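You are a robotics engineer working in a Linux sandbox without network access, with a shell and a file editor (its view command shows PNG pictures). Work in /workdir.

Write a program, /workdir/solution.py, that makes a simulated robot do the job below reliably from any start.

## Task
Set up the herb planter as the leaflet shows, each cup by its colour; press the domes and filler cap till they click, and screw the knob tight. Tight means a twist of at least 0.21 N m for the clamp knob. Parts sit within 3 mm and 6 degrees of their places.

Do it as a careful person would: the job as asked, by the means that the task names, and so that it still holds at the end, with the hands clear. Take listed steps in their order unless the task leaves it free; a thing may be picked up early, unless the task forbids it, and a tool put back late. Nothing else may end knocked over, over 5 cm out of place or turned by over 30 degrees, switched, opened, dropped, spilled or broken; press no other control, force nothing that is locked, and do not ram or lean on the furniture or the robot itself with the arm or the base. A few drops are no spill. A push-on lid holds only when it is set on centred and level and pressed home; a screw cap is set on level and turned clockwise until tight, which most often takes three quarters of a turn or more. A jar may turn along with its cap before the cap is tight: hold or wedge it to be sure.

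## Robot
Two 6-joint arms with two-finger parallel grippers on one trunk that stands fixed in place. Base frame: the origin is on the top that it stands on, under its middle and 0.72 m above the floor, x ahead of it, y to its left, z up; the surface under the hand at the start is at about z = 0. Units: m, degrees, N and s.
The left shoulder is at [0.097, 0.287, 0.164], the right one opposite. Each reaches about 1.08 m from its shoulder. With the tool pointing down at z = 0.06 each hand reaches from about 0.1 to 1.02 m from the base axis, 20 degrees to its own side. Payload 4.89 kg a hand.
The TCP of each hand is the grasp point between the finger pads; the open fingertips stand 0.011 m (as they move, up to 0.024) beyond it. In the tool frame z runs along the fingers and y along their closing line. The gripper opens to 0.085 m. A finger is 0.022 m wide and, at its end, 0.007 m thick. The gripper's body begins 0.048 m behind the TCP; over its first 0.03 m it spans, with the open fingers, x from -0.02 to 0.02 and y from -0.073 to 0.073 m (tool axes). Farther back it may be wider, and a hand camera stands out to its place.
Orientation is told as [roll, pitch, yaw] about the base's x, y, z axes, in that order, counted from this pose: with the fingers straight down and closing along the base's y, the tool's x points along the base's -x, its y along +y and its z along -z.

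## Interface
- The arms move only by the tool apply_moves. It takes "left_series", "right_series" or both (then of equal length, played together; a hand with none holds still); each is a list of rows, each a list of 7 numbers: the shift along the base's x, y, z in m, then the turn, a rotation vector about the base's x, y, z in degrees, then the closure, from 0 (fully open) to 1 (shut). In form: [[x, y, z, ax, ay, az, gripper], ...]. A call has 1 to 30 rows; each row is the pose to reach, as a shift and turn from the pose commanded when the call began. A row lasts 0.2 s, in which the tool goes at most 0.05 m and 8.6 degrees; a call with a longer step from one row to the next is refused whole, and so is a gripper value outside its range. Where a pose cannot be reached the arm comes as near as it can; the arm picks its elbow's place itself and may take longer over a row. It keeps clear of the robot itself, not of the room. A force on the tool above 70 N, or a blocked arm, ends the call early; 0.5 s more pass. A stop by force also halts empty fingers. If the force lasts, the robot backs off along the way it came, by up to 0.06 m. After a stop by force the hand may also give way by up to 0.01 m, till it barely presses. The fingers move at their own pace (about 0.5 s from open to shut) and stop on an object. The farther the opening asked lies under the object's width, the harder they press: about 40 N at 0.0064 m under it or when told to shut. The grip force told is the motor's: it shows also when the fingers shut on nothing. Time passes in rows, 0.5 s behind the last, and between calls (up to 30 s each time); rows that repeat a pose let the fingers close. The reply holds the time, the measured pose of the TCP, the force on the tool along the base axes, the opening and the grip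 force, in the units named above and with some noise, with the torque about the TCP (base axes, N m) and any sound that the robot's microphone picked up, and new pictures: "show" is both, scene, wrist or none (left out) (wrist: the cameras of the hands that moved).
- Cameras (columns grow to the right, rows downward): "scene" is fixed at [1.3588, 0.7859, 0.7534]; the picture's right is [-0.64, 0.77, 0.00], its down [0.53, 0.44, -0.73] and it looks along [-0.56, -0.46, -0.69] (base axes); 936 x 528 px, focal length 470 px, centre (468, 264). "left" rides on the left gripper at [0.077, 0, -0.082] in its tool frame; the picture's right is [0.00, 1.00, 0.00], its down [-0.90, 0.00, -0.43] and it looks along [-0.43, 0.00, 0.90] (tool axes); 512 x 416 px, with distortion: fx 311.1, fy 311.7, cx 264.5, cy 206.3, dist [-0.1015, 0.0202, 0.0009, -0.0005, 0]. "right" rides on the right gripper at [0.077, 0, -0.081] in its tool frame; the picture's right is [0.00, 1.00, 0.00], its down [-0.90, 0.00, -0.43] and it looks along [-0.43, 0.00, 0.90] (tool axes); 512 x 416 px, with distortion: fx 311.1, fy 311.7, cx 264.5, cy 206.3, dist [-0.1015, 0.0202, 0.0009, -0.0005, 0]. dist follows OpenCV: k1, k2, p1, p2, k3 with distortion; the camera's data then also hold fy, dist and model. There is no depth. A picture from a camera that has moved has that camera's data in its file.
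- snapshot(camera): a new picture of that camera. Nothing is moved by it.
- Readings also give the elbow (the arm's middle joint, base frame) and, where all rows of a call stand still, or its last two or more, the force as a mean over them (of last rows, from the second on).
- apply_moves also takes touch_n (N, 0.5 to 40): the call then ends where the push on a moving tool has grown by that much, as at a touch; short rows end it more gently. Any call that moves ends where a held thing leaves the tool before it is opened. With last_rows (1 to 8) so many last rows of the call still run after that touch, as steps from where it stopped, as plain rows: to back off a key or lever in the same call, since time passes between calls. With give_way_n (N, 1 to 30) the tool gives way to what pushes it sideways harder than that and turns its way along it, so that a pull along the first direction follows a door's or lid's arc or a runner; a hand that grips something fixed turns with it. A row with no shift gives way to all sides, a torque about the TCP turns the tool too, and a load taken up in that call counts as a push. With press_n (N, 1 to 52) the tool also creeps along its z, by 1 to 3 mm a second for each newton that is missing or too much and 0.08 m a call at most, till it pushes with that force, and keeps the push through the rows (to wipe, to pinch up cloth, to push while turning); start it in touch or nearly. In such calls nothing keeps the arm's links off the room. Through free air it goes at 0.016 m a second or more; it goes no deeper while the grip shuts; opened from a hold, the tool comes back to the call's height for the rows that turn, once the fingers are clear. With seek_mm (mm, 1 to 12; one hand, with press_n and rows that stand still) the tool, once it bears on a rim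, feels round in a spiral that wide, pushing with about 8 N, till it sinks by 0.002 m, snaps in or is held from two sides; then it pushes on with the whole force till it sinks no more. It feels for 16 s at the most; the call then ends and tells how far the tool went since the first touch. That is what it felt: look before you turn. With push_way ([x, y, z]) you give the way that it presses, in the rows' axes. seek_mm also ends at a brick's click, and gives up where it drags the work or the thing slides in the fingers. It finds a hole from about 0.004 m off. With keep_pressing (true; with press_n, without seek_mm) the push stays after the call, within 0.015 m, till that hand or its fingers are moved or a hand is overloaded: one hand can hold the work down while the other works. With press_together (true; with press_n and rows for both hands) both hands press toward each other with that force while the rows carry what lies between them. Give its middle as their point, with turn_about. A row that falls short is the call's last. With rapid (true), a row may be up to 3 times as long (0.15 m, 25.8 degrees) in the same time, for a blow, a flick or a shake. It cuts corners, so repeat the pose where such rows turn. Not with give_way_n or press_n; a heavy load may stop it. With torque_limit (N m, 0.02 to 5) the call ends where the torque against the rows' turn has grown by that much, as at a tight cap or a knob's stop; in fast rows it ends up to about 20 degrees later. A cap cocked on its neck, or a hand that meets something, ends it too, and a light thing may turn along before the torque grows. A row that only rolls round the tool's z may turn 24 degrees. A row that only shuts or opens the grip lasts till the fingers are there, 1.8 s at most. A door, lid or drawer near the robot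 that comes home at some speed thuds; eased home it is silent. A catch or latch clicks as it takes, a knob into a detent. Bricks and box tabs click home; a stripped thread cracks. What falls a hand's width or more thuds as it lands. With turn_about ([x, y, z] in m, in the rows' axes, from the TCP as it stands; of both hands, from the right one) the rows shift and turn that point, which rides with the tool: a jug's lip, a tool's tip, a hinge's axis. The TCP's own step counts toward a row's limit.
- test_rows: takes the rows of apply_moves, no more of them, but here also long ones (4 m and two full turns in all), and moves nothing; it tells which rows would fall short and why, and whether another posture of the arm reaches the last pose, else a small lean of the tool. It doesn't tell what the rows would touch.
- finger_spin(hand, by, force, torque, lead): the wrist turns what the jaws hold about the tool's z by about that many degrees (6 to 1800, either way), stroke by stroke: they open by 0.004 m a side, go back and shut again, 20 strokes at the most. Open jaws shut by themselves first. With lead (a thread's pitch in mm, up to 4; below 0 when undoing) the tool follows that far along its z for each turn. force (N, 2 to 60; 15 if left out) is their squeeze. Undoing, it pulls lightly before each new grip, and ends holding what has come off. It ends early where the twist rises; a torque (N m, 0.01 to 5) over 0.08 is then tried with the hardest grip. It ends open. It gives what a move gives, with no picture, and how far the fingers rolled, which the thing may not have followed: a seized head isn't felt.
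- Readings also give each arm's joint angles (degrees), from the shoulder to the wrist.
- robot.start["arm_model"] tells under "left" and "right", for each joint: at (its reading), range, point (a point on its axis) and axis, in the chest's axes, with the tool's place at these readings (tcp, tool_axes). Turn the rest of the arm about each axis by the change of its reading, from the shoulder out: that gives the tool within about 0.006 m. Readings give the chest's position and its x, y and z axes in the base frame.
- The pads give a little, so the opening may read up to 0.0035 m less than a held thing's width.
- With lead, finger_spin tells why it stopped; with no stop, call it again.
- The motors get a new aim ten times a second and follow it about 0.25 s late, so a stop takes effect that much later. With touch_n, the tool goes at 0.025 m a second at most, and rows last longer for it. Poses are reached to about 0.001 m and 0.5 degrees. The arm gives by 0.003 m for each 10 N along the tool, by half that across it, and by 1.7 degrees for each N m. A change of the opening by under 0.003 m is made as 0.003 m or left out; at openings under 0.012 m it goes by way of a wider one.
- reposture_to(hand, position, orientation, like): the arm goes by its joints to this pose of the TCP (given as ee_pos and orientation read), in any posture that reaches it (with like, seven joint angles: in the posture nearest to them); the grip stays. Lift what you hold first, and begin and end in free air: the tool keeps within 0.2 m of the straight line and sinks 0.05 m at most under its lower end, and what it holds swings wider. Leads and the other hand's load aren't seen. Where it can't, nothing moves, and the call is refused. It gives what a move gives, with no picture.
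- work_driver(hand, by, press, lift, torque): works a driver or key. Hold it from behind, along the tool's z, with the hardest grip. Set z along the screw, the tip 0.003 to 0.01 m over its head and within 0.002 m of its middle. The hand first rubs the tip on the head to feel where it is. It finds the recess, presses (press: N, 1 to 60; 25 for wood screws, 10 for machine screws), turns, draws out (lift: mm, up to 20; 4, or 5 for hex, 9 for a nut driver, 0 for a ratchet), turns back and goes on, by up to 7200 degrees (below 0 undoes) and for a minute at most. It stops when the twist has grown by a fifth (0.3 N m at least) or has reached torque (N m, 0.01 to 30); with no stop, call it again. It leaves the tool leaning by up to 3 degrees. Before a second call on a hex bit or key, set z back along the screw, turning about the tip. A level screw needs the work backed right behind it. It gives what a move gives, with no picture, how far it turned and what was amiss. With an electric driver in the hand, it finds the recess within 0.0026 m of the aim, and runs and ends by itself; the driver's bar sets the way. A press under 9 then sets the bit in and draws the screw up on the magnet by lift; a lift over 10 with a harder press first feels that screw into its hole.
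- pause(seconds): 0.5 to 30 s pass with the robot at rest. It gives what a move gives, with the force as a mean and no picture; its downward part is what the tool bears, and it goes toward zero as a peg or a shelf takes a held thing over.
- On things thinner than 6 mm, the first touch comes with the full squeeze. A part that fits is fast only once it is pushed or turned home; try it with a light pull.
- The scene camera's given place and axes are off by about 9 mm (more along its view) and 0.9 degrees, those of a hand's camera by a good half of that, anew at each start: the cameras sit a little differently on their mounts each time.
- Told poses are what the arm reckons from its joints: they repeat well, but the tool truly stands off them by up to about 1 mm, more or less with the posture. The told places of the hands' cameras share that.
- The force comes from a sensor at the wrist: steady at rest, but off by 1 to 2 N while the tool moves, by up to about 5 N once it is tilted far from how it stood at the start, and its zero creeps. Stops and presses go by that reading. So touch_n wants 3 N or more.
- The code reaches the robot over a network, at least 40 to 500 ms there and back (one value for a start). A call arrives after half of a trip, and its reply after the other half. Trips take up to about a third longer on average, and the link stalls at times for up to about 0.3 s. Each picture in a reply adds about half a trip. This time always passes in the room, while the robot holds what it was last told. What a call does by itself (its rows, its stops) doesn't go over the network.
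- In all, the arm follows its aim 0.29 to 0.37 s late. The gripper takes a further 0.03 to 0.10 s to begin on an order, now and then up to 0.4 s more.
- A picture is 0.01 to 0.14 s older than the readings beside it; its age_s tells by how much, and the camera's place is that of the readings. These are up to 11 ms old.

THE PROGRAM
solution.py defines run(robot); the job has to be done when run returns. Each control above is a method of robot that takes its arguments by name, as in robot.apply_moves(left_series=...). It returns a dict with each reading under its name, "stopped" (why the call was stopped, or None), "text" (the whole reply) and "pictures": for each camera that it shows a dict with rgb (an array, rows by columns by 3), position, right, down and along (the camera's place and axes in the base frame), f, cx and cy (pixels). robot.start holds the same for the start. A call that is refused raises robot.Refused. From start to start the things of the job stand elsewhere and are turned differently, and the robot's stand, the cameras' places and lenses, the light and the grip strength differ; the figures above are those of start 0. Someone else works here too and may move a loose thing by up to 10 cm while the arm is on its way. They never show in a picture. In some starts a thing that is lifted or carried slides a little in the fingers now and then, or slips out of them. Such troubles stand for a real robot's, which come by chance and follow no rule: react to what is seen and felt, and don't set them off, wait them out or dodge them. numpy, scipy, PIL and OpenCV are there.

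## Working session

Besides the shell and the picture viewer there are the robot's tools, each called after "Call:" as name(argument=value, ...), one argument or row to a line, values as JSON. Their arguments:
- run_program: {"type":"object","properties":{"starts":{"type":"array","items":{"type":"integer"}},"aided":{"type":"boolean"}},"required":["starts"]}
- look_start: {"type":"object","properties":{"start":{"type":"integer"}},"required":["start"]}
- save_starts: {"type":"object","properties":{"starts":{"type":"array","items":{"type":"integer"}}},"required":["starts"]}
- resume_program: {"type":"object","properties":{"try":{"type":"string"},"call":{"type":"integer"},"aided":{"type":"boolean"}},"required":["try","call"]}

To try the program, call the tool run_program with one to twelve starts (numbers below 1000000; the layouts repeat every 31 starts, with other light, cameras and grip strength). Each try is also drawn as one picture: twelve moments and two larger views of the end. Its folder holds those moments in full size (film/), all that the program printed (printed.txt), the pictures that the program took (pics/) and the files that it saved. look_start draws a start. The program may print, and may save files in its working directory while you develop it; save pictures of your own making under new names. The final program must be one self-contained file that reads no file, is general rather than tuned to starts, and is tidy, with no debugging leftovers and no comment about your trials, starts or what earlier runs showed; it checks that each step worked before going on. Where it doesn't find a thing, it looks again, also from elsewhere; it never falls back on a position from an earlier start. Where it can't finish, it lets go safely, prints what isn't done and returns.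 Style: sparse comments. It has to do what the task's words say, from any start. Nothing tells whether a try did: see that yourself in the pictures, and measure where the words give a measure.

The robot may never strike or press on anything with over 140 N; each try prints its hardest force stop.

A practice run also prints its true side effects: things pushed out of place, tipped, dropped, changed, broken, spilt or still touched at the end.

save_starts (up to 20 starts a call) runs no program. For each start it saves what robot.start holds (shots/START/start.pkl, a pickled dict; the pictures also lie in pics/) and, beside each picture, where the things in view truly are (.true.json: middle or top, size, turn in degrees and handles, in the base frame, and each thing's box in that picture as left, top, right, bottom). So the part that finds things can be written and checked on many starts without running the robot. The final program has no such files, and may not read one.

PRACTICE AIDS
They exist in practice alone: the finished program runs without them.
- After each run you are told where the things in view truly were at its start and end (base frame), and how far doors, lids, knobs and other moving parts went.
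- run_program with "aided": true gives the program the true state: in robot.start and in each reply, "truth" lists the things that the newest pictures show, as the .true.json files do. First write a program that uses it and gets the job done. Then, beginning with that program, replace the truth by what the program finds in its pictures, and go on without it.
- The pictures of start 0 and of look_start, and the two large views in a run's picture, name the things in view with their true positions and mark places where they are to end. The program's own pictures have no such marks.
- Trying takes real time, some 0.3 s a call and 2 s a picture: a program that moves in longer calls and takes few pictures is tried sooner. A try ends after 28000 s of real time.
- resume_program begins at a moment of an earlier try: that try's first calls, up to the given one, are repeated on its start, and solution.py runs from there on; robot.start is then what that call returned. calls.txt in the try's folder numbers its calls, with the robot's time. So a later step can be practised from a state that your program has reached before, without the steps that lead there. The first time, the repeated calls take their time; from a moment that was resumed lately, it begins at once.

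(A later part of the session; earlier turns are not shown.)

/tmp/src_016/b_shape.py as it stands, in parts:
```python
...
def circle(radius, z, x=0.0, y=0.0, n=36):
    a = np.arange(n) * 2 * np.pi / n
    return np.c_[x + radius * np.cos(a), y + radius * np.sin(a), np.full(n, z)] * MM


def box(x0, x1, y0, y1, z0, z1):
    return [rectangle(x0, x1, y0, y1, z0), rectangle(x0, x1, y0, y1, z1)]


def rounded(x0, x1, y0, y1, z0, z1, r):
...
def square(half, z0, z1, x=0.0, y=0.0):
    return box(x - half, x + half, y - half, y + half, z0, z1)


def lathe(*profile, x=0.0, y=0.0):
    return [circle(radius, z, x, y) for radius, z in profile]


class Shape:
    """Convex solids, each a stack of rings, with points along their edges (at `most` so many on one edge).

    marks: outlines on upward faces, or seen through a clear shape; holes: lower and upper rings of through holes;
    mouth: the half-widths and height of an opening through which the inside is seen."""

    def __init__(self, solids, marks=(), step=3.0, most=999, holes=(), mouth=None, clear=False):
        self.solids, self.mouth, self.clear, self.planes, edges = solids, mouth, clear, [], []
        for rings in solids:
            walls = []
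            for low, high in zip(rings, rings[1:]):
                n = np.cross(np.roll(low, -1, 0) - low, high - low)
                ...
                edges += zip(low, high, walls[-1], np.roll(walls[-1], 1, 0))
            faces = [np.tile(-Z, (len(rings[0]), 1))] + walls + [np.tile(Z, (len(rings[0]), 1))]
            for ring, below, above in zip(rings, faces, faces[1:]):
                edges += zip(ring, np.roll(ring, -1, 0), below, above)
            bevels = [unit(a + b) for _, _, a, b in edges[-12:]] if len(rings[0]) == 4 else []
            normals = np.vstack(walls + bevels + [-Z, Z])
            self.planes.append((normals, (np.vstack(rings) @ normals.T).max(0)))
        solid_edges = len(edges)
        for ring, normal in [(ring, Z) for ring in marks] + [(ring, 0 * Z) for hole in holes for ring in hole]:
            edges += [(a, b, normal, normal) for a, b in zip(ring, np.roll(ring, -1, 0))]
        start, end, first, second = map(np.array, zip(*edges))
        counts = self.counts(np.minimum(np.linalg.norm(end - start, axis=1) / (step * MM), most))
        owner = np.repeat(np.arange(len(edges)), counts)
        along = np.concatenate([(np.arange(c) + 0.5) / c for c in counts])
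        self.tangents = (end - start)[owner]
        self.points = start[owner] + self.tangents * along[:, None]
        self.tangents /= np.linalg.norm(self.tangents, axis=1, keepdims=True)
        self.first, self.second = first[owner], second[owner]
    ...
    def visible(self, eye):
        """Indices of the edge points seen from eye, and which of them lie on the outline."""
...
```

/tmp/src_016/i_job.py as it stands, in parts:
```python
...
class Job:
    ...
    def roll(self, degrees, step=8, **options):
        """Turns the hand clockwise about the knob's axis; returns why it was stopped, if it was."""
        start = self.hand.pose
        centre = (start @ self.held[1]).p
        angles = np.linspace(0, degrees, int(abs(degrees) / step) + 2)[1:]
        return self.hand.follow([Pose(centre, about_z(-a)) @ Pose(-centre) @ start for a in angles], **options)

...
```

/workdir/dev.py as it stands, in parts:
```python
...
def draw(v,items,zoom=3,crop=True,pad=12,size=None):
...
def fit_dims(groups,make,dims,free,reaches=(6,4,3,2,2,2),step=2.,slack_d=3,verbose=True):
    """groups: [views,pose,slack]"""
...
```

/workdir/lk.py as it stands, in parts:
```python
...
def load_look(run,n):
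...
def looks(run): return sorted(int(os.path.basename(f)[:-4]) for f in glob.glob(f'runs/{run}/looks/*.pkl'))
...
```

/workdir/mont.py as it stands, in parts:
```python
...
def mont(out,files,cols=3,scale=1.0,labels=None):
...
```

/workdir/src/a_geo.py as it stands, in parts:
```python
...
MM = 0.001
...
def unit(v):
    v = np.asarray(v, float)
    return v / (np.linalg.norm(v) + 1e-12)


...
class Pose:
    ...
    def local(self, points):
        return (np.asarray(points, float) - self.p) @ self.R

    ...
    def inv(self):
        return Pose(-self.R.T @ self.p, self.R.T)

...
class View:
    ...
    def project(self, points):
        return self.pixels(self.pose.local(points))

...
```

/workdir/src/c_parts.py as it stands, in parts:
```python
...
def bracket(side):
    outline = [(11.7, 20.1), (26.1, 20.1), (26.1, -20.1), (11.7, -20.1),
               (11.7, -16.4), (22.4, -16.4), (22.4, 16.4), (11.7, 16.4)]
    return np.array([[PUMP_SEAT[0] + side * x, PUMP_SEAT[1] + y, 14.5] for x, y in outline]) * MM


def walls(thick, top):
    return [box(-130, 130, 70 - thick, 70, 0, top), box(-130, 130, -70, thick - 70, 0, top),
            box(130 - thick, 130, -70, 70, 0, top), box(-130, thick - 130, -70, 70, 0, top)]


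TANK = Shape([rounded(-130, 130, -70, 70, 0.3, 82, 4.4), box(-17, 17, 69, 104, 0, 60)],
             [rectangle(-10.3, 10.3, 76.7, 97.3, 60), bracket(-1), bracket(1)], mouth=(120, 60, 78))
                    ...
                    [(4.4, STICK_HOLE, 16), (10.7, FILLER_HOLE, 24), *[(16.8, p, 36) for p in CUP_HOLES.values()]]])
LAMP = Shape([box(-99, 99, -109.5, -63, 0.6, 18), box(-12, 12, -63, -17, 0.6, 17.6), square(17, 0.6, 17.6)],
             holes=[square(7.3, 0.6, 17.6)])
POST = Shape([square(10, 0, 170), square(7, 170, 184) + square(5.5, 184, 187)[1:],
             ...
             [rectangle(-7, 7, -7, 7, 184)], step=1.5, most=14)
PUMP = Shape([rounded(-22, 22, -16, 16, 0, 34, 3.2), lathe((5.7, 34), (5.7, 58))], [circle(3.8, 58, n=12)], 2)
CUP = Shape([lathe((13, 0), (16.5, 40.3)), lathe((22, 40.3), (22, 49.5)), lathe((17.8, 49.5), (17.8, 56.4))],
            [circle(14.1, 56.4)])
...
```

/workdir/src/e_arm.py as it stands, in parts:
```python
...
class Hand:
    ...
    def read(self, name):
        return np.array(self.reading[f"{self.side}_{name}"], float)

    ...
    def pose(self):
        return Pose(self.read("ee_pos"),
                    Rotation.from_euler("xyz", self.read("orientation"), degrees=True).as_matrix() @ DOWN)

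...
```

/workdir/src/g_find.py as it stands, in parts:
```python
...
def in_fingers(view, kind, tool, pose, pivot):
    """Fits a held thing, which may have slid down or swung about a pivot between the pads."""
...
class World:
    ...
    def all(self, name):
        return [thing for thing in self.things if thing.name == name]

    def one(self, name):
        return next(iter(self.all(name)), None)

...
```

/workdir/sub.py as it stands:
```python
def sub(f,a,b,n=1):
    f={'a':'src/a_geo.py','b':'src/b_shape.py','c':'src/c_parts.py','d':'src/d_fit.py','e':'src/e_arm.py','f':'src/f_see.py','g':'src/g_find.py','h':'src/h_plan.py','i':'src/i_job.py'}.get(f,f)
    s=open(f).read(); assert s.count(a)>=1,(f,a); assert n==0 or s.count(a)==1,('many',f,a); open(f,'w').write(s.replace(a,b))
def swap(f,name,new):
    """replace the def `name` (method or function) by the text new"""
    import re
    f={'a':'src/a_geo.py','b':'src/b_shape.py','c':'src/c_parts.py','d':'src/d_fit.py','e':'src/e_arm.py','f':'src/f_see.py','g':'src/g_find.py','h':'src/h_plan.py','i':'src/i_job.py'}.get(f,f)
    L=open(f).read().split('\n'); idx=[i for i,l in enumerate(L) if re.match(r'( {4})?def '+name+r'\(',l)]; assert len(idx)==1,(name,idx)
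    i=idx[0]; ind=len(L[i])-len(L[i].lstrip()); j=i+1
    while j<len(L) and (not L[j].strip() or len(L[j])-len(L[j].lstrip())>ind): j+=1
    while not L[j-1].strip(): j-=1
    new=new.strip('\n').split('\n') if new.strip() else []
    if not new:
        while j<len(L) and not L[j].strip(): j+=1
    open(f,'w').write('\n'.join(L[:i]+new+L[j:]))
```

View /workdir/v/m.png

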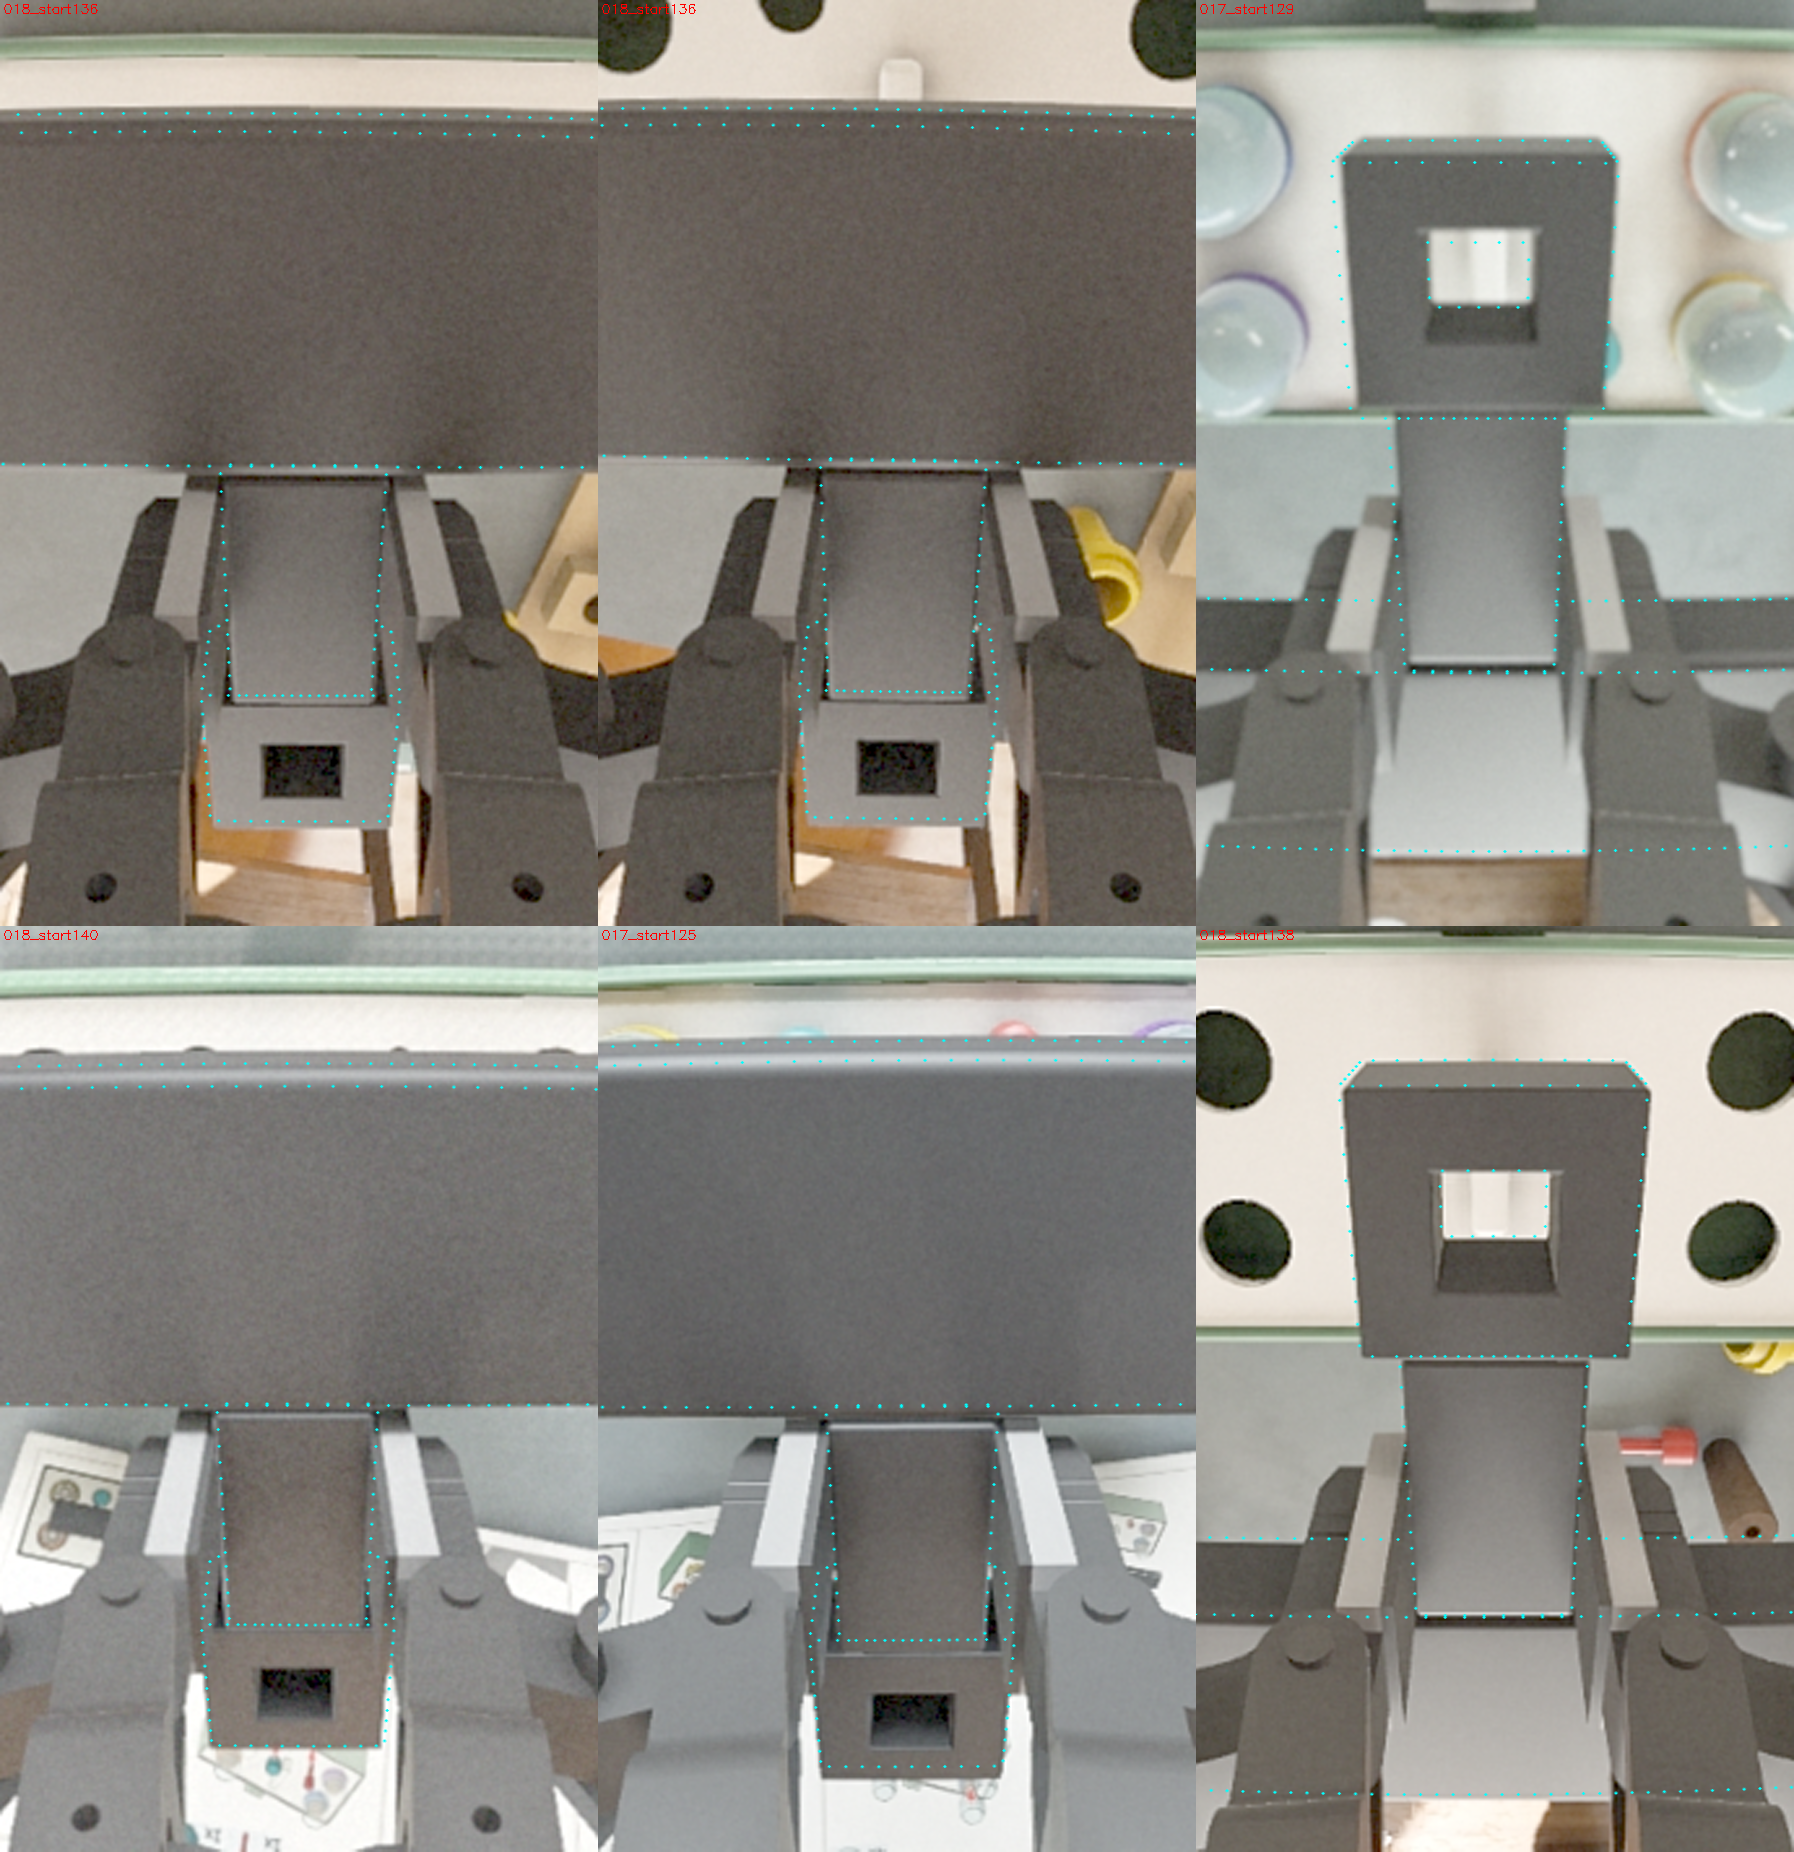

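```bash
cd /workdir && cat > v/t61.py <<'E'
exec(open('lk.py').read().split("if __name__")[0])
import re
groups=[];names=[]
for f in sorted(glob.glob('runs/01[78]_start*/log.txt')):
    run=f.split('/')[1]; L=open(f).read().splitlines()
    ns=[int(l.split()[0]) for l in L if ' hold lamp' in l]
    if not ns or run=='017_start129': continue
    v,W,T,held=load_look(run,ns[0]); groups.append([[v],held[0].pose,[.7,.7,.5,.5,.5,.5]]); names.append(run)
    ns=[int(l.split()[0]) for l in L if ' sight lamp' in l][:2]
    if len(groups)%3==0:
        vs=[load_look(run,n) for n in ns]; groups.append([[x[0] for x in vs],vs[-1][1].one('lamp').pose,[1,1,.3,0,0,1]]); names.append(run+'s')
def make(d):
    return Shape([rounded(-d['hx'],d['hx'],d['y0'],d['y1'],d['z0'],d['z1'],d['r']),box(-d['ax'],d['ax'],d['y1'],-17,d['b0'],d['a1']),square(d['q'],d['b0'],d['b1'])],holes=[square(d['h'],d['b0'],d['b1'])],most=20)
d=dict(hx=99,y0=-109.5,y1=-63,z0=.6,z1=18,r=3,ax=12,a1=17.6,b0=.6,b1=17.6,q=17,h=7.3)
import io,contextlib
with contextlib.redirect_stdout(io.StringIO()) as o: d=fit_dims(groups,make,d,['hx','y0','y1','z0','z1','r','ax','a1','b0','b1','q','h'],reaches=(4,3,2,2))
print(o.getvalue().splitlines()[0])
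E
time python v/t61.py
```

```text
{'hx': 99.54, 'y0': -110.23, 'y1': -62.13, 'z0': 1.11, 'z1': 18.56, 'r': 2.3, 'ax': 11.83, 'a1': 18.41, 'b0': 0.88, 'b1': 18.25, 'q': 16.87, 'h': 7.49} med 0.26 found 0.98
real	0m3.879s
user	0m4.386s
sys	0m0.223s
```

```bash
cd /workdir && python - <<'E'
from sub import *
sub('c','''LAMP = Shape([box(-99, 99, -109.5, -63, 0.6, 18), box(-12, 12, -63, -17, 0.6, 17.6), square(17, 0.6, 17.6)],
             holes=[square(7.3, 0.6, 17.6)])''','''LAMP = Shape([rounded(-99.6, 99.6, -110.2, -62.1, 0.9, 18.5, 2.3), box(-12, 12, -62.1, -17, 0.6, 18.3),
              square(17, 0.6, 18.3)], holes=[square(7.5, 0.6, 18.3)], step=2, most=25)''')
E
cat > v/t62.py <<'E'
exec(open('lk.py').read().split("if __name__")[0])
import re
name=sys.argv[1]
def note(*a): print('   ',*a)
np.set_printoptions(precision=1,suppress=True)
for f in sorted(glob.glob('runs/01[78]_start*/log.txt')):
    run=f.split('/')[1]; L=open(f).read().splitlines()
    ns=[int(l.split()[0]) for l in L if ' hold '+name in l][:2]
    hold=None
    for n in ns:
        v,W,T,held=load_look(run,n); hold=hold or held[1]
        pivot=(T@hold)(np.array(held[0].kind.grips[0][0])*MM)
        print(run,n,'head' if hold.p[0]<-.02 else '',end='')
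        hold=T.inv@in_fingers(v,held[0].kind,T,T@hold,pivot).pose
E
python v/t62.py lamp; cat tfind.py | head -40
```

```text
017_start125 594 head    hold lamp [-0.9 -0.1 -1.2] -0.2 0.65 [-4.1 -0.   0.9] -1.9 0.74
017_start125 597 head    hold lamp [ 0.1  0.1 -0. ] -0.1 0.72 [ 0.1  0.  -0.1] -0.1 0.73
017_start127 482     hold lamp [-0.4 -0.4 -0.1] -0.7 0.78 [-0.4 -0.4 -0.1] -0.9 0.78
017_start127 485     hold lamp [-0.1  0.1  0.5] 0.1 0.72 [-0.1  0.1  0.8] -0.1 0.71
017_start128 471     hold lamp [ 0.1 -0.1  0.3] -0.3 0.88 [ 0.1 -0.1  0.3] -0.3 0.88
017_start128 474     hold lamp [-0.  -0.1  0.1] 0.0 0.87 [-0.  -0.1  0.2] -0.0 0.87
017_start129 584     hold lamp [ 0.3 -0.1  0.5] -0.1 0.61 [-0.4  0.3  3.7] -2.3 0.79
017_start129 587     hold lamp [ 0.2 -0.1  0.5] 0.1 0.74 [ 0.2 -0.1  0.8] -0.1 0.73
017_start130 484     hold lamp [0.1 0.7 0.1] -0.3 0.83 [0.1 0.8 0.2] -0.5 0.83
017_start130 487     hold lamp [ 0.  -0.1  0.4] -0.1 0.79 [ 0.  -0.1  0.5] -0.1 0.79
017_start131 494     hold lamp [-0.2 -0.1  0.9] -0.7 0.79 [-0.3 -0.2  1.2] -0.7 0.81
017_start131 497     hold lamp [0.2 0.1 0.3] -0.2 0.72 [0.  0.  0.5] -0.1 0.74
017_start132 452     hold lamp [-0.1 -0.2  0.5] -0.4 0.88 [-0.2 -0.2  0.7] -0.5 0.87
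017_start132 455     hold lamp [0.2 0.3 0.2] -0.1 0.84 [0.2 0.3 0.3] -0.1 0.83
017_start133 521     hold lamp [-0.   0.2  0.6] -0.3 0.87 [-0.1  0.2  0.8] -0.4 0.86
017_start133 524     hold lamp [ 0.1 -0.2  0.1] -0.2 0.85 [ 0.1 -0.2  0.2] -0.2 0.84
017_start134 491     hold lamp [-0.3  0.1  0.7] -0.3 0.88 [-0.4  0.1  1.1] -0.5 0.89
017_start134 494     hold lamp [0.2 0.3 0.1] -0.1 0.86 [0.3 0.3 0.1] -0.1 0.86
017_start135 667     hold lamp [-0.2  0.1  0.8] -0.5 0.82 [-0.2  0.1  1. ] -0.7 0.82
017_start135 670     hold lamp [-0.2 -0.3 -0.3] -0.2 0.81 [-0.2 -0.3 -0.3] -0.2 0.81
018_start136 113 head    hold lamp [-0.4 -0.  -0.5] -0.4 0.67 [-0.1  0.3 -1. ] -0.5 0.70
018_start136 116 head    hold lamp [-0.   0.  -0.1] -0.2 0.69 [ 0.1  0.2 -0.2] -0.2 0.70
018_start137 147     hold lamp [-0.5  0.2  1. ] -0.5 0.86 [-0.6  0.2  1.6] -0.9 0.84
018_start137 150     hold lamp [ 0.2  0.3 -0. ] -0.3 0.81 [ 0.2  0.3 -0. ] -0.3 0.80
018_start138 104     hold lamp [-0.4  0.3  0.3] -0.4 0.89 [-0.4  0.4  0.4] -0.5 0.89
018_start138 107     hold lamp [ 0.  -0.   0.3] 0.0 0.84 [-0.  -0.   0.4] 0.0 0.85
018_start139 118     hold lamp [ 0.2 -0.1  1.2] -0.3 0.81 [ 0.1 -0.1  1.5] -0.4 0.81
018_start139 121     hold lamp [ 0.2 -0.2  0.6] -0.0 0.80 [ 0.2 -0.2  0.8] -0.1 0.80
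018_start140 265 head    hold lamp [-0.1 -0.   0.1] 0.2 0.64 [-0.3 -0.2  0.2] 0.1 0.66
018_start140 268 head    hold lamp [ 0.1 -0.   0.3] 0.2 0.64 [-0.3 -0.3  0.7] -0.0 0.66
018_start141 107     hold lamp [-0.5  0.3  0.7] -0.4 0.79 [-0.5  0.3  0.9] -0.5 0.78
018_start141 110     hold lamp [0.  0.3 0.3] -0.2 0.70 [0.  0.3 0.4] -0.3 0.70
018_start142 132     hold lamp [-0.3  0.2  0.5] -0.4 0.88 [-0.4  0.2  0.8] -0.6 0.88
018_start142 135     hold lamp [ 0.5 -0.2  0.1] -0.2 0.85 [ 0.6 -0.2 -0. ] -0.1 0.85
018_start143 205     hold lamp [0.4 1.  0.8] -0.8 0.80 [0.3 1.1 1.3] -1.3 0.82
018_start143 208     hold lamp [-0.3 -0.2  0.3] -0.1 0.78 [-0.4 -0.2  0.7] -0.4 0.76
018_start144 136     hold lamp [-0.4  0.6 -0. ] -0.3 0.84 [-0.5  0.6  0. ] -0.3 0.85
018_start144 139     hold lamp [ 0.2 -0.1  0.4] -0.1 0.84 [ 0.2 -0.1  0.4] -0.1 0.84
018_start155 149     hold lamp [-0.1  0.3  0.6] -0.4 0.85 [-0.1  0.3  0.7] -0.5 0.85
018_start155 152     hold lamp [ 0.1  0.1 -0.2] -0.1 0.78 [ 0.1  0.1 -0.3] -0.1 0.78
018_start160 147     hold lamp [0.  0.3 0.4] -0.5 0.80 [-0.   0.3  0.7] -0.7 0.80
018_start160 150     hold lamp [0.1 0.1 0.2] -0.1 0.79 [0.1 0.1 0.2] -0.1 0.79
018_start191 152     hold lamp [0.1 0.1 0.8] -0.7 0.86 [0.1 0.1 1.1] -1.0 0.87
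018_start191 155     hold lamp [ 0.2 -0.3  0.4] -0.1 0.83 [ 0.1 -0.3  0.5] -0.2 0.83
exec(open('dev.py').read())
import time
BASE=np.array([.06,.42,.164])
def detect(s):
    vs=survey(s); W=World(BASE); W.map_table(vs); t=time.time()
    W.complete(vs,['tank','tray']); dz=W.height_error(vs)
    for v in vs: v.pose=v.pose@Pose(dz*CAMERA.R[2])
    W.things=[W.refine(t.kind,t.pose,vs,[t]) for t in W.things]
    W.complete(vs,KINDS)
    return vs,W,dz,time.time()-t
if __name__=='__main__':
  for s in map(int,sys.argv[1:]):
    vs,W,dz,dt=detect(s); out=[f'{s} dz{dz*1e3:.1f} {dt:.0f}s']
    out+=[f'{n}:MISSING' for n,k in KINDS.items() if len(W.all(n))<k.count]
    out+=[f'{t.name}:{t.score:.2f}' for t in W.things if t.score<.45]+[f'post{t.score:.2f}' for t in W.all('post')]
    out+=[f'{t.name}:tilt{t.pose.tilt:.0f}' for t in W.things if t.name in('cap','knob','dome') and t.pose.tilt>25]
    for t in truth(s):
        n=NAMES[t['name']][0]; c=W.all(n)
        if not c: continue
        x=min(c,key=lambda x:np.linalg.norm(x.middle-t['centre'])); d=(x.middle-t['centre'])*1000
        dy=wrap(x.pose.yaw-t['yaw'],x.kind.period) if x.kind.period else 0
        if np.abs(d).max()>3.2 or abs(x.pose.tilt-t['tilt'])>6 or abs(dy)>3: out.append(f"[{n} {d.round().astype(int)} t{x.pose.tilt:.0f}/{t['tilt']} y{dy:.0f} {x.score:.2f}]")
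    print(*out,flush=True)
    pickle.dump(([(x.name,x.pose.p,x.pose.R,x.score) for x in W.things],W.edges),open(f'v/world{s}.pkl','wb'))
```

```bash
cd /workdir && for s in 140 143; do echo "=== $s"; awk '/==== STEP 1 /{exit} {print}' runs/018_start$s/log.txt | grep -v "stopped touch" | cut -c1-150 | head -75; done
```

```text
=== 140
30 49s mount [ 1.1 -0.3 -8.4] [] 23
30 49s ==== STEP 0 pump cpu 34
32 83s sight pump [-0.8 -0.1 -0.7] tilt 11 score 0.52
34 86s sight pump [ 0.1 -0.3  0.5] tilt 10 score 0.52
37 94s grip pump tilt 10 direct True w 44.5/44.0 [-0.4 -0.8  0.4] [0.5 0.4 0.9] 30.8
40 99s hold pump [ 0.1 -0.   0.1] 0.1 0.34 [2.2 0.2 0.6] 2.2 0.38
40 99s hold search pump [-17.7   0.2 -15.3] -45.1 0.55
40 99s anchor tank [-0.5 -0.4  0. ] -0.10 0.83
40 99s MISHAP advance Mishap the pump has slid in the fingers
41 103s resting [1]
43 106s hold pump [ 0. -0.  0.] -0.1 0.33 [-0.7 -0.1  0.6] -1.0 0.32
43 106s hold search pump [5.7 0.2 6.7] 25.5 0.43
45 111s aside pump [710.1 230.2   0. ] tilt 0 tool 45 [ 0.2 -0.   8. ]
49 117s track pump 0.42 [(array([  2.9,   4.2, -21. ]), 90, 0.42)]
49 117s sight pump [-1.3 -4.1 -8. ] tilt 0 score 0.42
51 122s track pump 0.42 [(array([-14. ,  21.9, -13. ]), 90, 0.32)]
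51 122s sight pump [ 0.8 -0.6 -0.1] tilt 0 score 0.42
54 132s grip pump tilt 0 direct True w 43.9/44.0 [0.3 0.5 0.4] [ 0.3  0.7 -0.5] 31.0
57 137s hold pump [ 0.1 -0.1 -0. ] 0.0 0.43 [ 0.9 -0.2 -0.4] 2.9 0.50
57 137s hold search pump [ 21.5  -0.1 -16.8] 70.6 0.52
57 137s anchor tank [-0.4 -0.  -0.1] -0.01 0.87
60 141s hold pump [ 0.  -0.   0.1] 0.0 0.40 [-0.9 -0.   1.2] 0.5 0.46
60 141s hold search pump [-4.3  0.1 -0.5] -14.2 0.55
60 141s anchor tank [-0.1 -0.3  0.1] -0.01 0.80
65 148s down pump left 9.7 [-0.5 -0.2] [0.4 0.9 0.4] [-10.   0.  -1.] 31.0
71 156s down pump left 9.8 [ 0.8 -0.1] [ 0.  -0.3  0.2] [ 2. -3.  0.] 31.0
77 164s down pump left 9.6 [-1.  1.] [0.4 0.4 0.5] [-6.  1.  0.] 30.6
83 172s down pump left 9.8 [ 1.2 -1.3] [ 0.  -0.3  0.2] [ 5. -8. -2.] 31.5
89 180s down pump left 11.1 [0.1 2.2] [ 0.3 -0.1  0.6] [4. 3. 0.] 31.0
95 188s down pump left 10.9 [-1.7 -1.3] [ 0.5 -0.4  0.8] [7. 7. 1.] 30.2
101 195s down pump left 10.9 [3.1 0.1] [0.  0.2 0.3] [ 1. -1. -1.] 30.6
107 204s down pump left 9.6 [-2.  1.] [ 1.  -0.1 -0.1] [-4.  3.  1.] 30.7
113 211s down pump left 9.6 [ 1.9 -1.8] [0.  0.2 0.3] [-4. -1. -1.] 30.6
119 219s down pump left 10.8 [-0.8  2.4] [-0.4  0.  -0.1] [ 2. -9. -1.] 30.5
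122 223s down pump left 10.9 [-0.3 -2.7] [0.4 0.4 0.1] [-6.  2. -1.] 30.1
128 231s down pump left 11.0 [1.5 1.3] [ 0.3 -0.3  0.1] [ 6.  3. -1.] 31.0
131 236s down pump left 10.8 [-1.8 -0.8] [0.7 0.2 0.4] [-3.  8.  0.] 31.0
132 237s MISHAP advance Mishap the pump doesn't go in
135 241s hold pump [-0.1  0.   0. ] -0.1 0.45 [-0.5  0.  -0.1] -2.3 0.47
135 241s hold search pump [ 23.1  -0.1 -37.9] 102.1 0.63
135 241s anchor tank [ 0.   0.2 -0.1] 0.02 0.87
135 241s MISHAP advance Mishap the pump has slid in the fingers
136 244s resting [247, 250, 151]
138 249s hold pump [-0.1 -0.1 -0. ] 0.1 0.44 [ 0.2 -0.2 -0.8] 0.6 0.46
138 249s hold search pump [-23.3  -0.3   4.2] 73.2 0.72
138 249s MISHAP advance Mishap the pump has swung in the fingers
139 252s resting []
141 256s hold pump [ 0.1 -0.   0.1] 0.1 0.67 [1.5 0.  0.3] -3.3 0.63
143 260s aside pump [709.1 225.8  33.5] tilt 178 tool 0 [-0.1  0.3  0.5]
147 266s track pump 0.27 [(array([-171.1, -154.3,   36.9]), 18, 0.36)]
147 266s sight pump [ 0.5 -3.  11. ] tilt 90 score 0.27
149 273s track pump 0.30 [(array([ -0.6, -10.1,  -0. ]), 90, 0.7)]
149 273s sight pump [ -0.6 -10.1  -0. ] tilt 90 score 0.70
154 284s grip pump tilt 45 direct False w 43.9/44.0 [0.1 0.1 0.1] [-0.4  0.4 -1.3] 30.9
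155 286s resting [2]
157 290s hold pump [ 0.3 -0.4  0.4] 0.0 0.68 [-0.  -0.6  1. ] -0.1 0.71
159 294s aside pump [710.1 230.2   0. ] tilt 0 tool 45 [-0.1 -0.3  0.2]
163 300s sight pump [-0.   0.2 -0.2] tilt 0 score 0.55
165 303s sight pump [-0.  -0.3  0. ] tilt 0 score 0.58
168 311s grip pump tilt 0 direct True w 43.9/44.0 [ 0.2  0.2 -0.3] [-0.3  0.1 -0.1] 30.4
171 316s hold pump [-0.2 -0.3 -0.2] 0.0 0.76 [-0.2 -0.4 -0.5] -0.3 0.80
171 316s anchor tank [ 0.1 -0.3 -0. ] -0.03 0.85
174 319s hold pump [-0.  -0.3 -0. ] -0.1 0.75 [ 0.9 -0.4 -0.9] -0.3 0.79
174 319s anchor tank [-0.3 -0.1 -0. ] 0.00 0.83
179 328s down pump left 1.8 [ 0.1 -0. ] [ 0.6  0.2 -0.3] [-1.  4.  1.] 31.0
182 331s confirm pump [ 0.5 -0.2  0.4] tilt 0.3 yaw 0.0 0.71
=== 143
30 47s mount [-3.6  4.4  1.5] [('lamp', 0.41)] 23
30 47s ==== STEP 0 pump cpu 40
32 79s track pump 0.49 [(array([-0.1,  0.5,  0.5]), 11, 0.5)]
32 79s sight pump [0.3 0.3 0. ] tilt 11 score 0.49
34 84s sight pump [-0.1 -0.1 -0.1] tilt 11 score 0.59
37 92s grip pump tilt 9 direct False w 44.0/44.0 [0.2 0.3 1. ] [-0.3  0.1  1. ] 44.5
38 94s resting [8]
40 98s hold pump [ 0.1  0.2 -0.1] 0.2 0.70 [ 0.2  0.4 -0.2] 0.1 0.74
42 103s aside pump [735.1 629.9   0. ] tilt 0 tool 8 [-0.1  0.4  0.5]
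46 108s track pump 0.37 [(array([-4.4,  1.5, -7.5]), 90, 0.36)]
46 108s sight pump [-0.  -0.5 -0.5] tilt 0 score 0.37
48 114s track pump 0.43 [(array([ 5. , -7.1, -0. ]), 0, 0.38)]
48 114s sight pump [-0.2  0.3  0. ] tilt 0 score 0.43
51 125s grip pump tilt 0 direct True w 44.0/44.0 [-0.  -0.   0.4] [-1.1  0.3  1.4] 44.5
54 131s hold pump [-0.1  0.2 -0. ] -0.0 0.32 [1.6 0.6 1.3] 1.5 0.53
54 131s anchor tank [-0.6 -0.  -0.2] -0.02 0.79
57 134s hold pump [ 0.1 -0.1  0.1] 0.0 0.43 [ 1.9 -0.  -0.4] 1.1 0.46
57 134s hold search pump [-5.8 -0.  -0.8] -17.4 0.50
57 134s anchor tank [-0.2 -0.  -0. ] 0.01 0.66
62 141s down pump left 10.5 [0.4 0.2] [-0.7 -0.6  0.1] [ 10. -11.   0.] 44.4
66 148s down pump left 4.0 [ 1.3 -0.4] [ 0.  -1.3  1.3] [15. -3.  1.] 44.5
70 153s down pump left 4.0 [-1.4  0.6] [-0.2  0.   2. ] [  0. -10.   1.] 44.9
75 160s down pump left 3.8 [ 0.8 -1.7] [-0.6  0.5  1.2] [ 5. -1.  1.] 45.0
81 167s down pump left 4.1 [0.2 2. ] [ 0.6 -0.9  1.3] [11.  5.  0.] 44.5
85 173s down pump left 3.9 [-0.9 -1.4] [0.2 0.1 1.6] [12. -9.  2.] 44.6
90 179s down pump left 3.9 [3.5 0.4] [-0.4 -1.1  0.8] [21. -1.  0.] 44.6
95 185s down pump left 4.0 [-2.5  1.5] [ 1.1 -0.2  1.9] [ 0. -8. -4.] 45.0
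101 193s down pump left 4.0 [ 2.6 -2.1] [-0.6  0.1  1.2] [8. 2. 2.] 44.7
107 201s down pump left 4.0 [-0.5  2.5] [-0.5 -1.1  2.3] [ 16. -16.  -2.] 44.6
113 208s down pump left 3.9 [-0.4 -3.2] [0.  0.2 0.8] [ 5. -2.  1.] 44.4
118 215s down pump left 4.0 [1.8 1.9] [-0.3 -1.4  1.2] [11.  4. -2.] 45.0
122 220s down pump left 4.1 [-2.4 -0.9] [ 0.6 -0.3  1.7] [  8. -10.   1.] 44.2
123 221s MISHAP advance Mishap the pump doesn't go in
126 225s hold pump [0.1 0.2 0.2] -0.1 0.54 [-0.8  0.5  1.6] -1.7 0.74
126 225s anchor tank [-2.8  0.5  0. ] -0.02 0.67
129 229s hold pump [-0.1 -0.1 -0. ] 0.1 0.59 [-0.4 -0.2  0.6] 0.5 0.63
129 229s anchor tank [-0.5 -0.4 -0.1] -0.09 0.61
134 237s down pump left 2.2 [ 0.2 -0.5] [-0.6  0.2  2.1] [ 2. -8.  0.] 45.0
137 240s confirm pump [-0.4  0.5  0.4] tilt 0.6 yaw 0.2 0.65
```

```bash
cd /workdir && cat > pk.py <<'E'
# pk.py SIZE COLS run:n1,n2:name[:half]  raw and overlaid crop about a thing's middle (state BEFORE the look's fit), gamma
exec(open('lk.py').read().split("if __name__")[0])
ims=[];lab=[]; size=int(sys.argv[1])
for a in sys.argv[3:]:
    run,ns,name,*o=a.split(':')
    for n in ns.split(','):
        n=min(looks(run),key=lambda k:abs(k-int(n))); v,W,T,held=load_look(run,n)
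        t=held[0] if held and held[0].name==name else min(W.all(name),key=lambda t:np.linalg.norm(v.project(t.middle)-v.centre))
        half=int(o[0]) if o else int(min(200,1.35*t.shape.radius*311/np.linalg.norm(t.middle-v.pose.p)))
        c=v.project(t.middle); lo=np.clip(c-half,0,np.array([512,416])-2*half).astype(int); z=size/(2*half)
        im=cv2.resize(v.rgb[lo[1]:lo[1]+2*half,lo[0]:lo[0]+2*half,::-1],(size,size),interpolation=cv2.INTER_CUBIC); im=np.uint8(255*(im/255)**.55)
        ov=im.copy(); i,q=t.shape.visible(t.pose.local(v.pose.p))
        for p in (v.project(t.pose(t.shape.points[i]))-lo+.5)*z-.5:
            if abs(p).max()<2000: cv2.circle(ov,(int(p[0]*16),int(p[1]*16)),14,(255,255,0),-1,cv2.LINE_AA,4)
        ims+=[ov] if len(o)>1 or os.environ.get('O') else [im,ov]; lab+=[f'{run[-7:]} {n}']*(1 if len(o)>1 or os.environ.get('O') else 2)
mont('v/m.png',ims,int(sys.argv[2]),1,lab)
E
python pk.py 300 6 018_start140:32,34,40,49,51,57,60,171:pump 018_start143:48,54,57,129:pump
```

```text
(no output)
```

View /workdir/v/m.png

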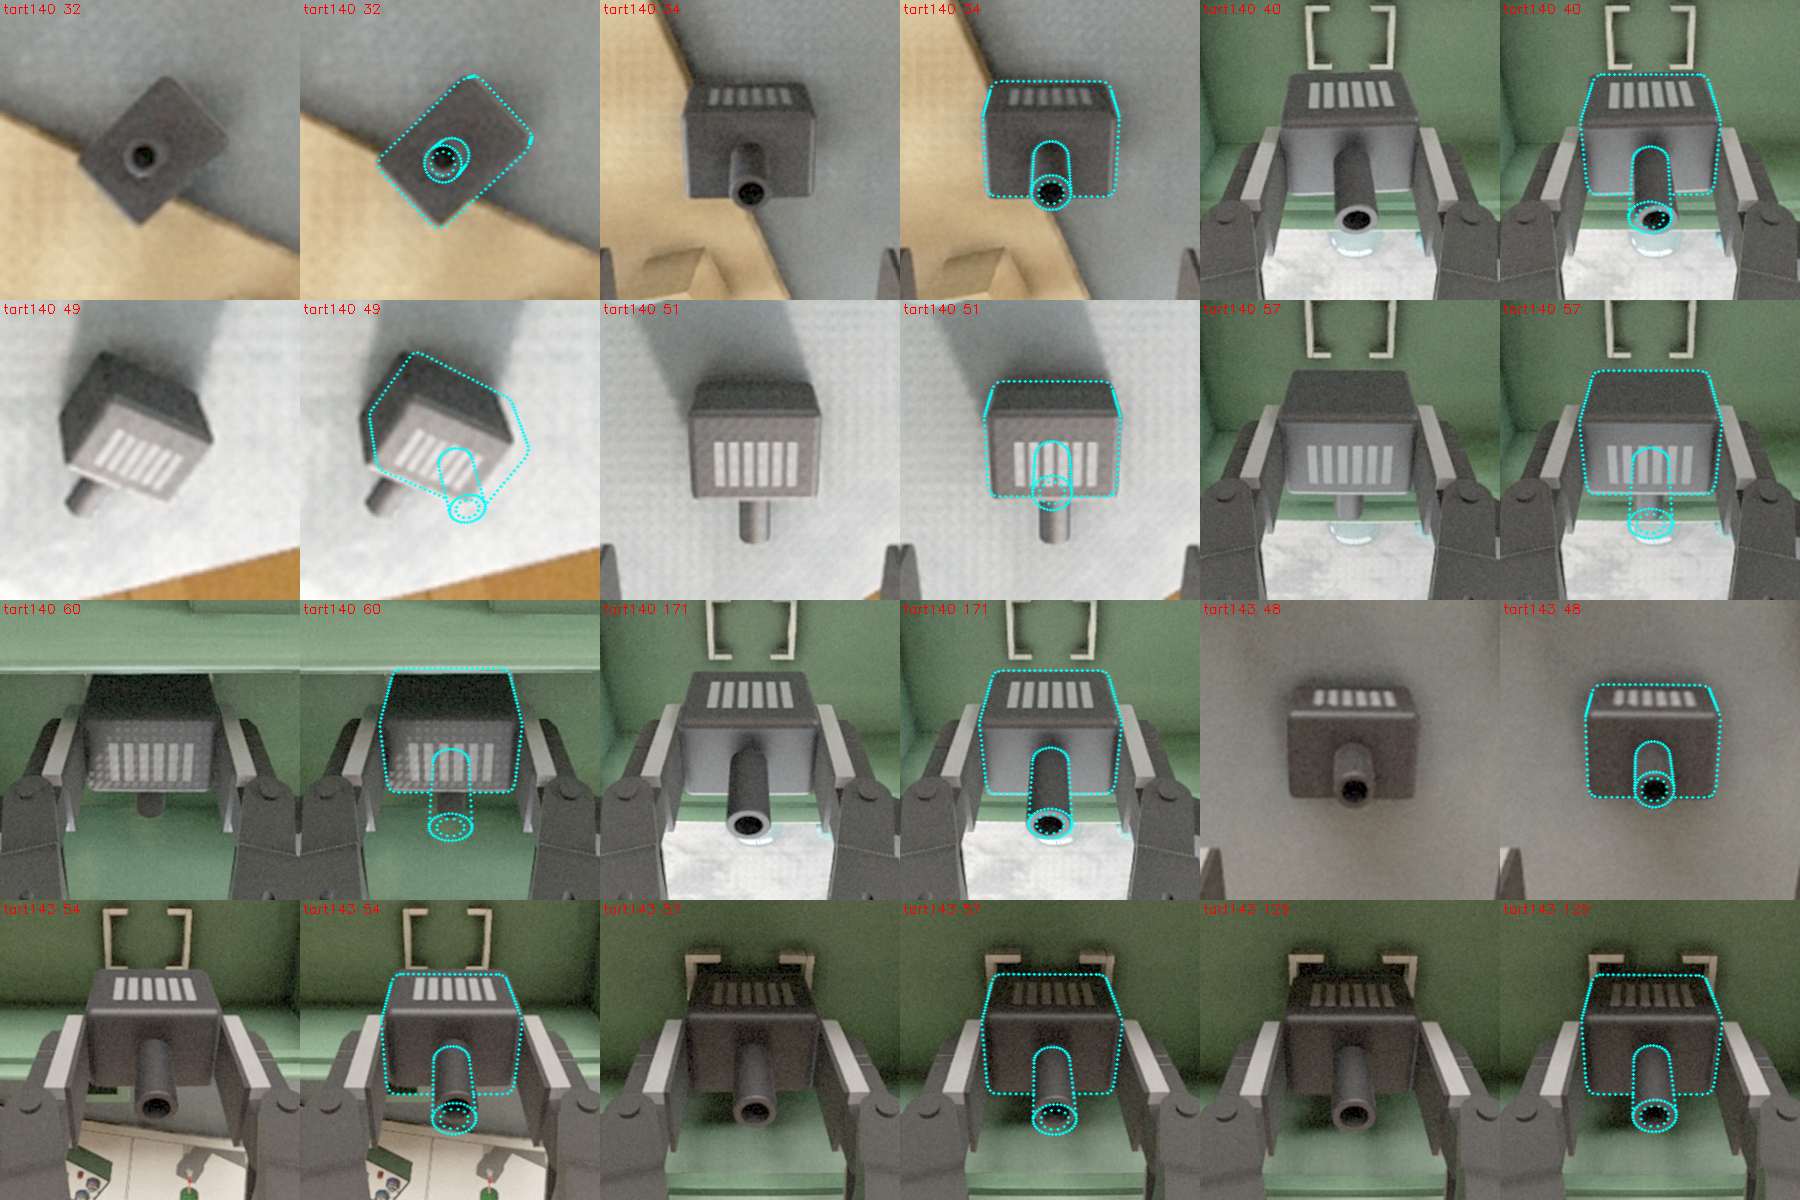

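```bash
cd /workdir && python - <<'E'
from sub import *
sub('b','''marks: outlines on upward faces, or seen through a clear shape;''','''marks: counterclockwise outlines on faces, or seen through a clear shape;''')
sub('b','''        for ring, normal in [(ring, Z) for ring in marks] + [(ring, 0 * Z) for hole in holes for ring in hole]:
''','''        marks = [(ring, unit(np.cross(ring, np.roll(ring, -1, 0)).sum(0))) for ring in marks]
        for ring, normal in marks + [(ring, 0 * Z) for hole in holes for ring in hole]:
''')
sub('c','''for x, y in outline]) * MM''','''for x, y in outline[::-side]]) * MM''')
sub('c','''def walls(thick, top):''','''def grille(side):
    return np.array([[side * x, side * 16, z] for x, z in ((14, 8), (-14, 8), (-14, 24), (14, 24))]) * MM


def walls(thick, top):''')
sub('c','''PUMP = Shape([rounded(-22, 22, -16, 16, 0, 34, 3.2), lathe((5.7, 34), (5.7, 58))], [circle(3.8, 58, n=12)], 2)''',
'''PUMP = Shape([rounded(-22, 22, -16, 16, 0, 34, 3.2), lathe((5.7, 34), (5.7, 58))],
             [circle(3.8, 58, n=12), grille(1), grille(-1)], 2)''')
E
cat > v/t63.py <<'E'
exec(open('lk.py').read().split("if __name__")[0])
for S in (TANK,PUMP): print(np.unique(S.first[len(S.outward):].round(2),axis=0))
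groups=[];names=[]
for f in sorted(glob.glob('runs/01[78]_start*/log.txt')):
    run=f.split('/')[1]; L=open(f).read().splitlines()
    ns=[int(l.split()[0]) for l in L if ' hold pump' in l and float(l.split()[-1])>.66]
    if not ns: continue
    v,W,T,held=load_look(run,ns[0]); groups.append([[v],held[0].pose,[1,.7,.7,1,1,1]]); names.append(run)
    ns=[int(l.split()[0]) for l in L if ' sight pump' in l][:2]
    vs=[load_look(run,n) for n in ns]
    if vs[-1][1].one('pump').score>.6: groups.append([[x[0] for x in vs],vs[-1][1].one('pump').pose,[1,1,.3,0.3,0.3,2]]); names.append(run+'s')
print(len(groups))
def make(d):
    g=lambda side: np.array([[side*x,side*d['gy'],z] for x,z in ((d['gx'],d['g0']),(-d['gx'],d['g0']),(-d['gx'],d['g1']),(d['gx'],d['g1']))])*MM
    return Shape([rounded(-d['x'],d['x'],-d['y'],d['y'],d['z0'],d['z1'],d['r']),lathe((d['nr'],d['z1']),(d['nr'],d['nz']))],[circle(d['hr'],d['nz'],n=12),g(1),g(-1)],2)
d=dict(x=22,y=16,z0=0,z1=34,r=3.2,nr=5.7,nz=58,hr=3.8,gx=14,gy=16.2,g0=9,g1=25)
import io,contextlib
with contextlib.redirect_stdout(io.StringIO()) as o: d=fit_dims(groups,make,d,['x','y','z0','z1','r','nr','nz','hr','gx','g0','g1'],reaches=(5,4,3,2,2))
print(o.getvalue().splitlines()[0])
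sh=make(d); mont('v/m.png',[draw(g[0][-1],[(sh,g[1])],size=300) for g in groups[:24]],6,1,names[:24])
E
python v/t63.py
```

```text
[[0. 0. 1.]]
[[ 0. -1.  0.]
 [ 0.  0.  1.]
 [ 0.  1.  0.]]
33
{'x': 21.82, 'y': 15.77, 'z0': -0.07, 'z1': 34.11, 'r': 2.85, 'nr': 5.82, 'nz': 57.87, 'hr': 3.89, 'gx': 13.7, 'gy': 16.2, 'g0': 10.68, 'g1': 26.95} med 0.3 found 0.98
```

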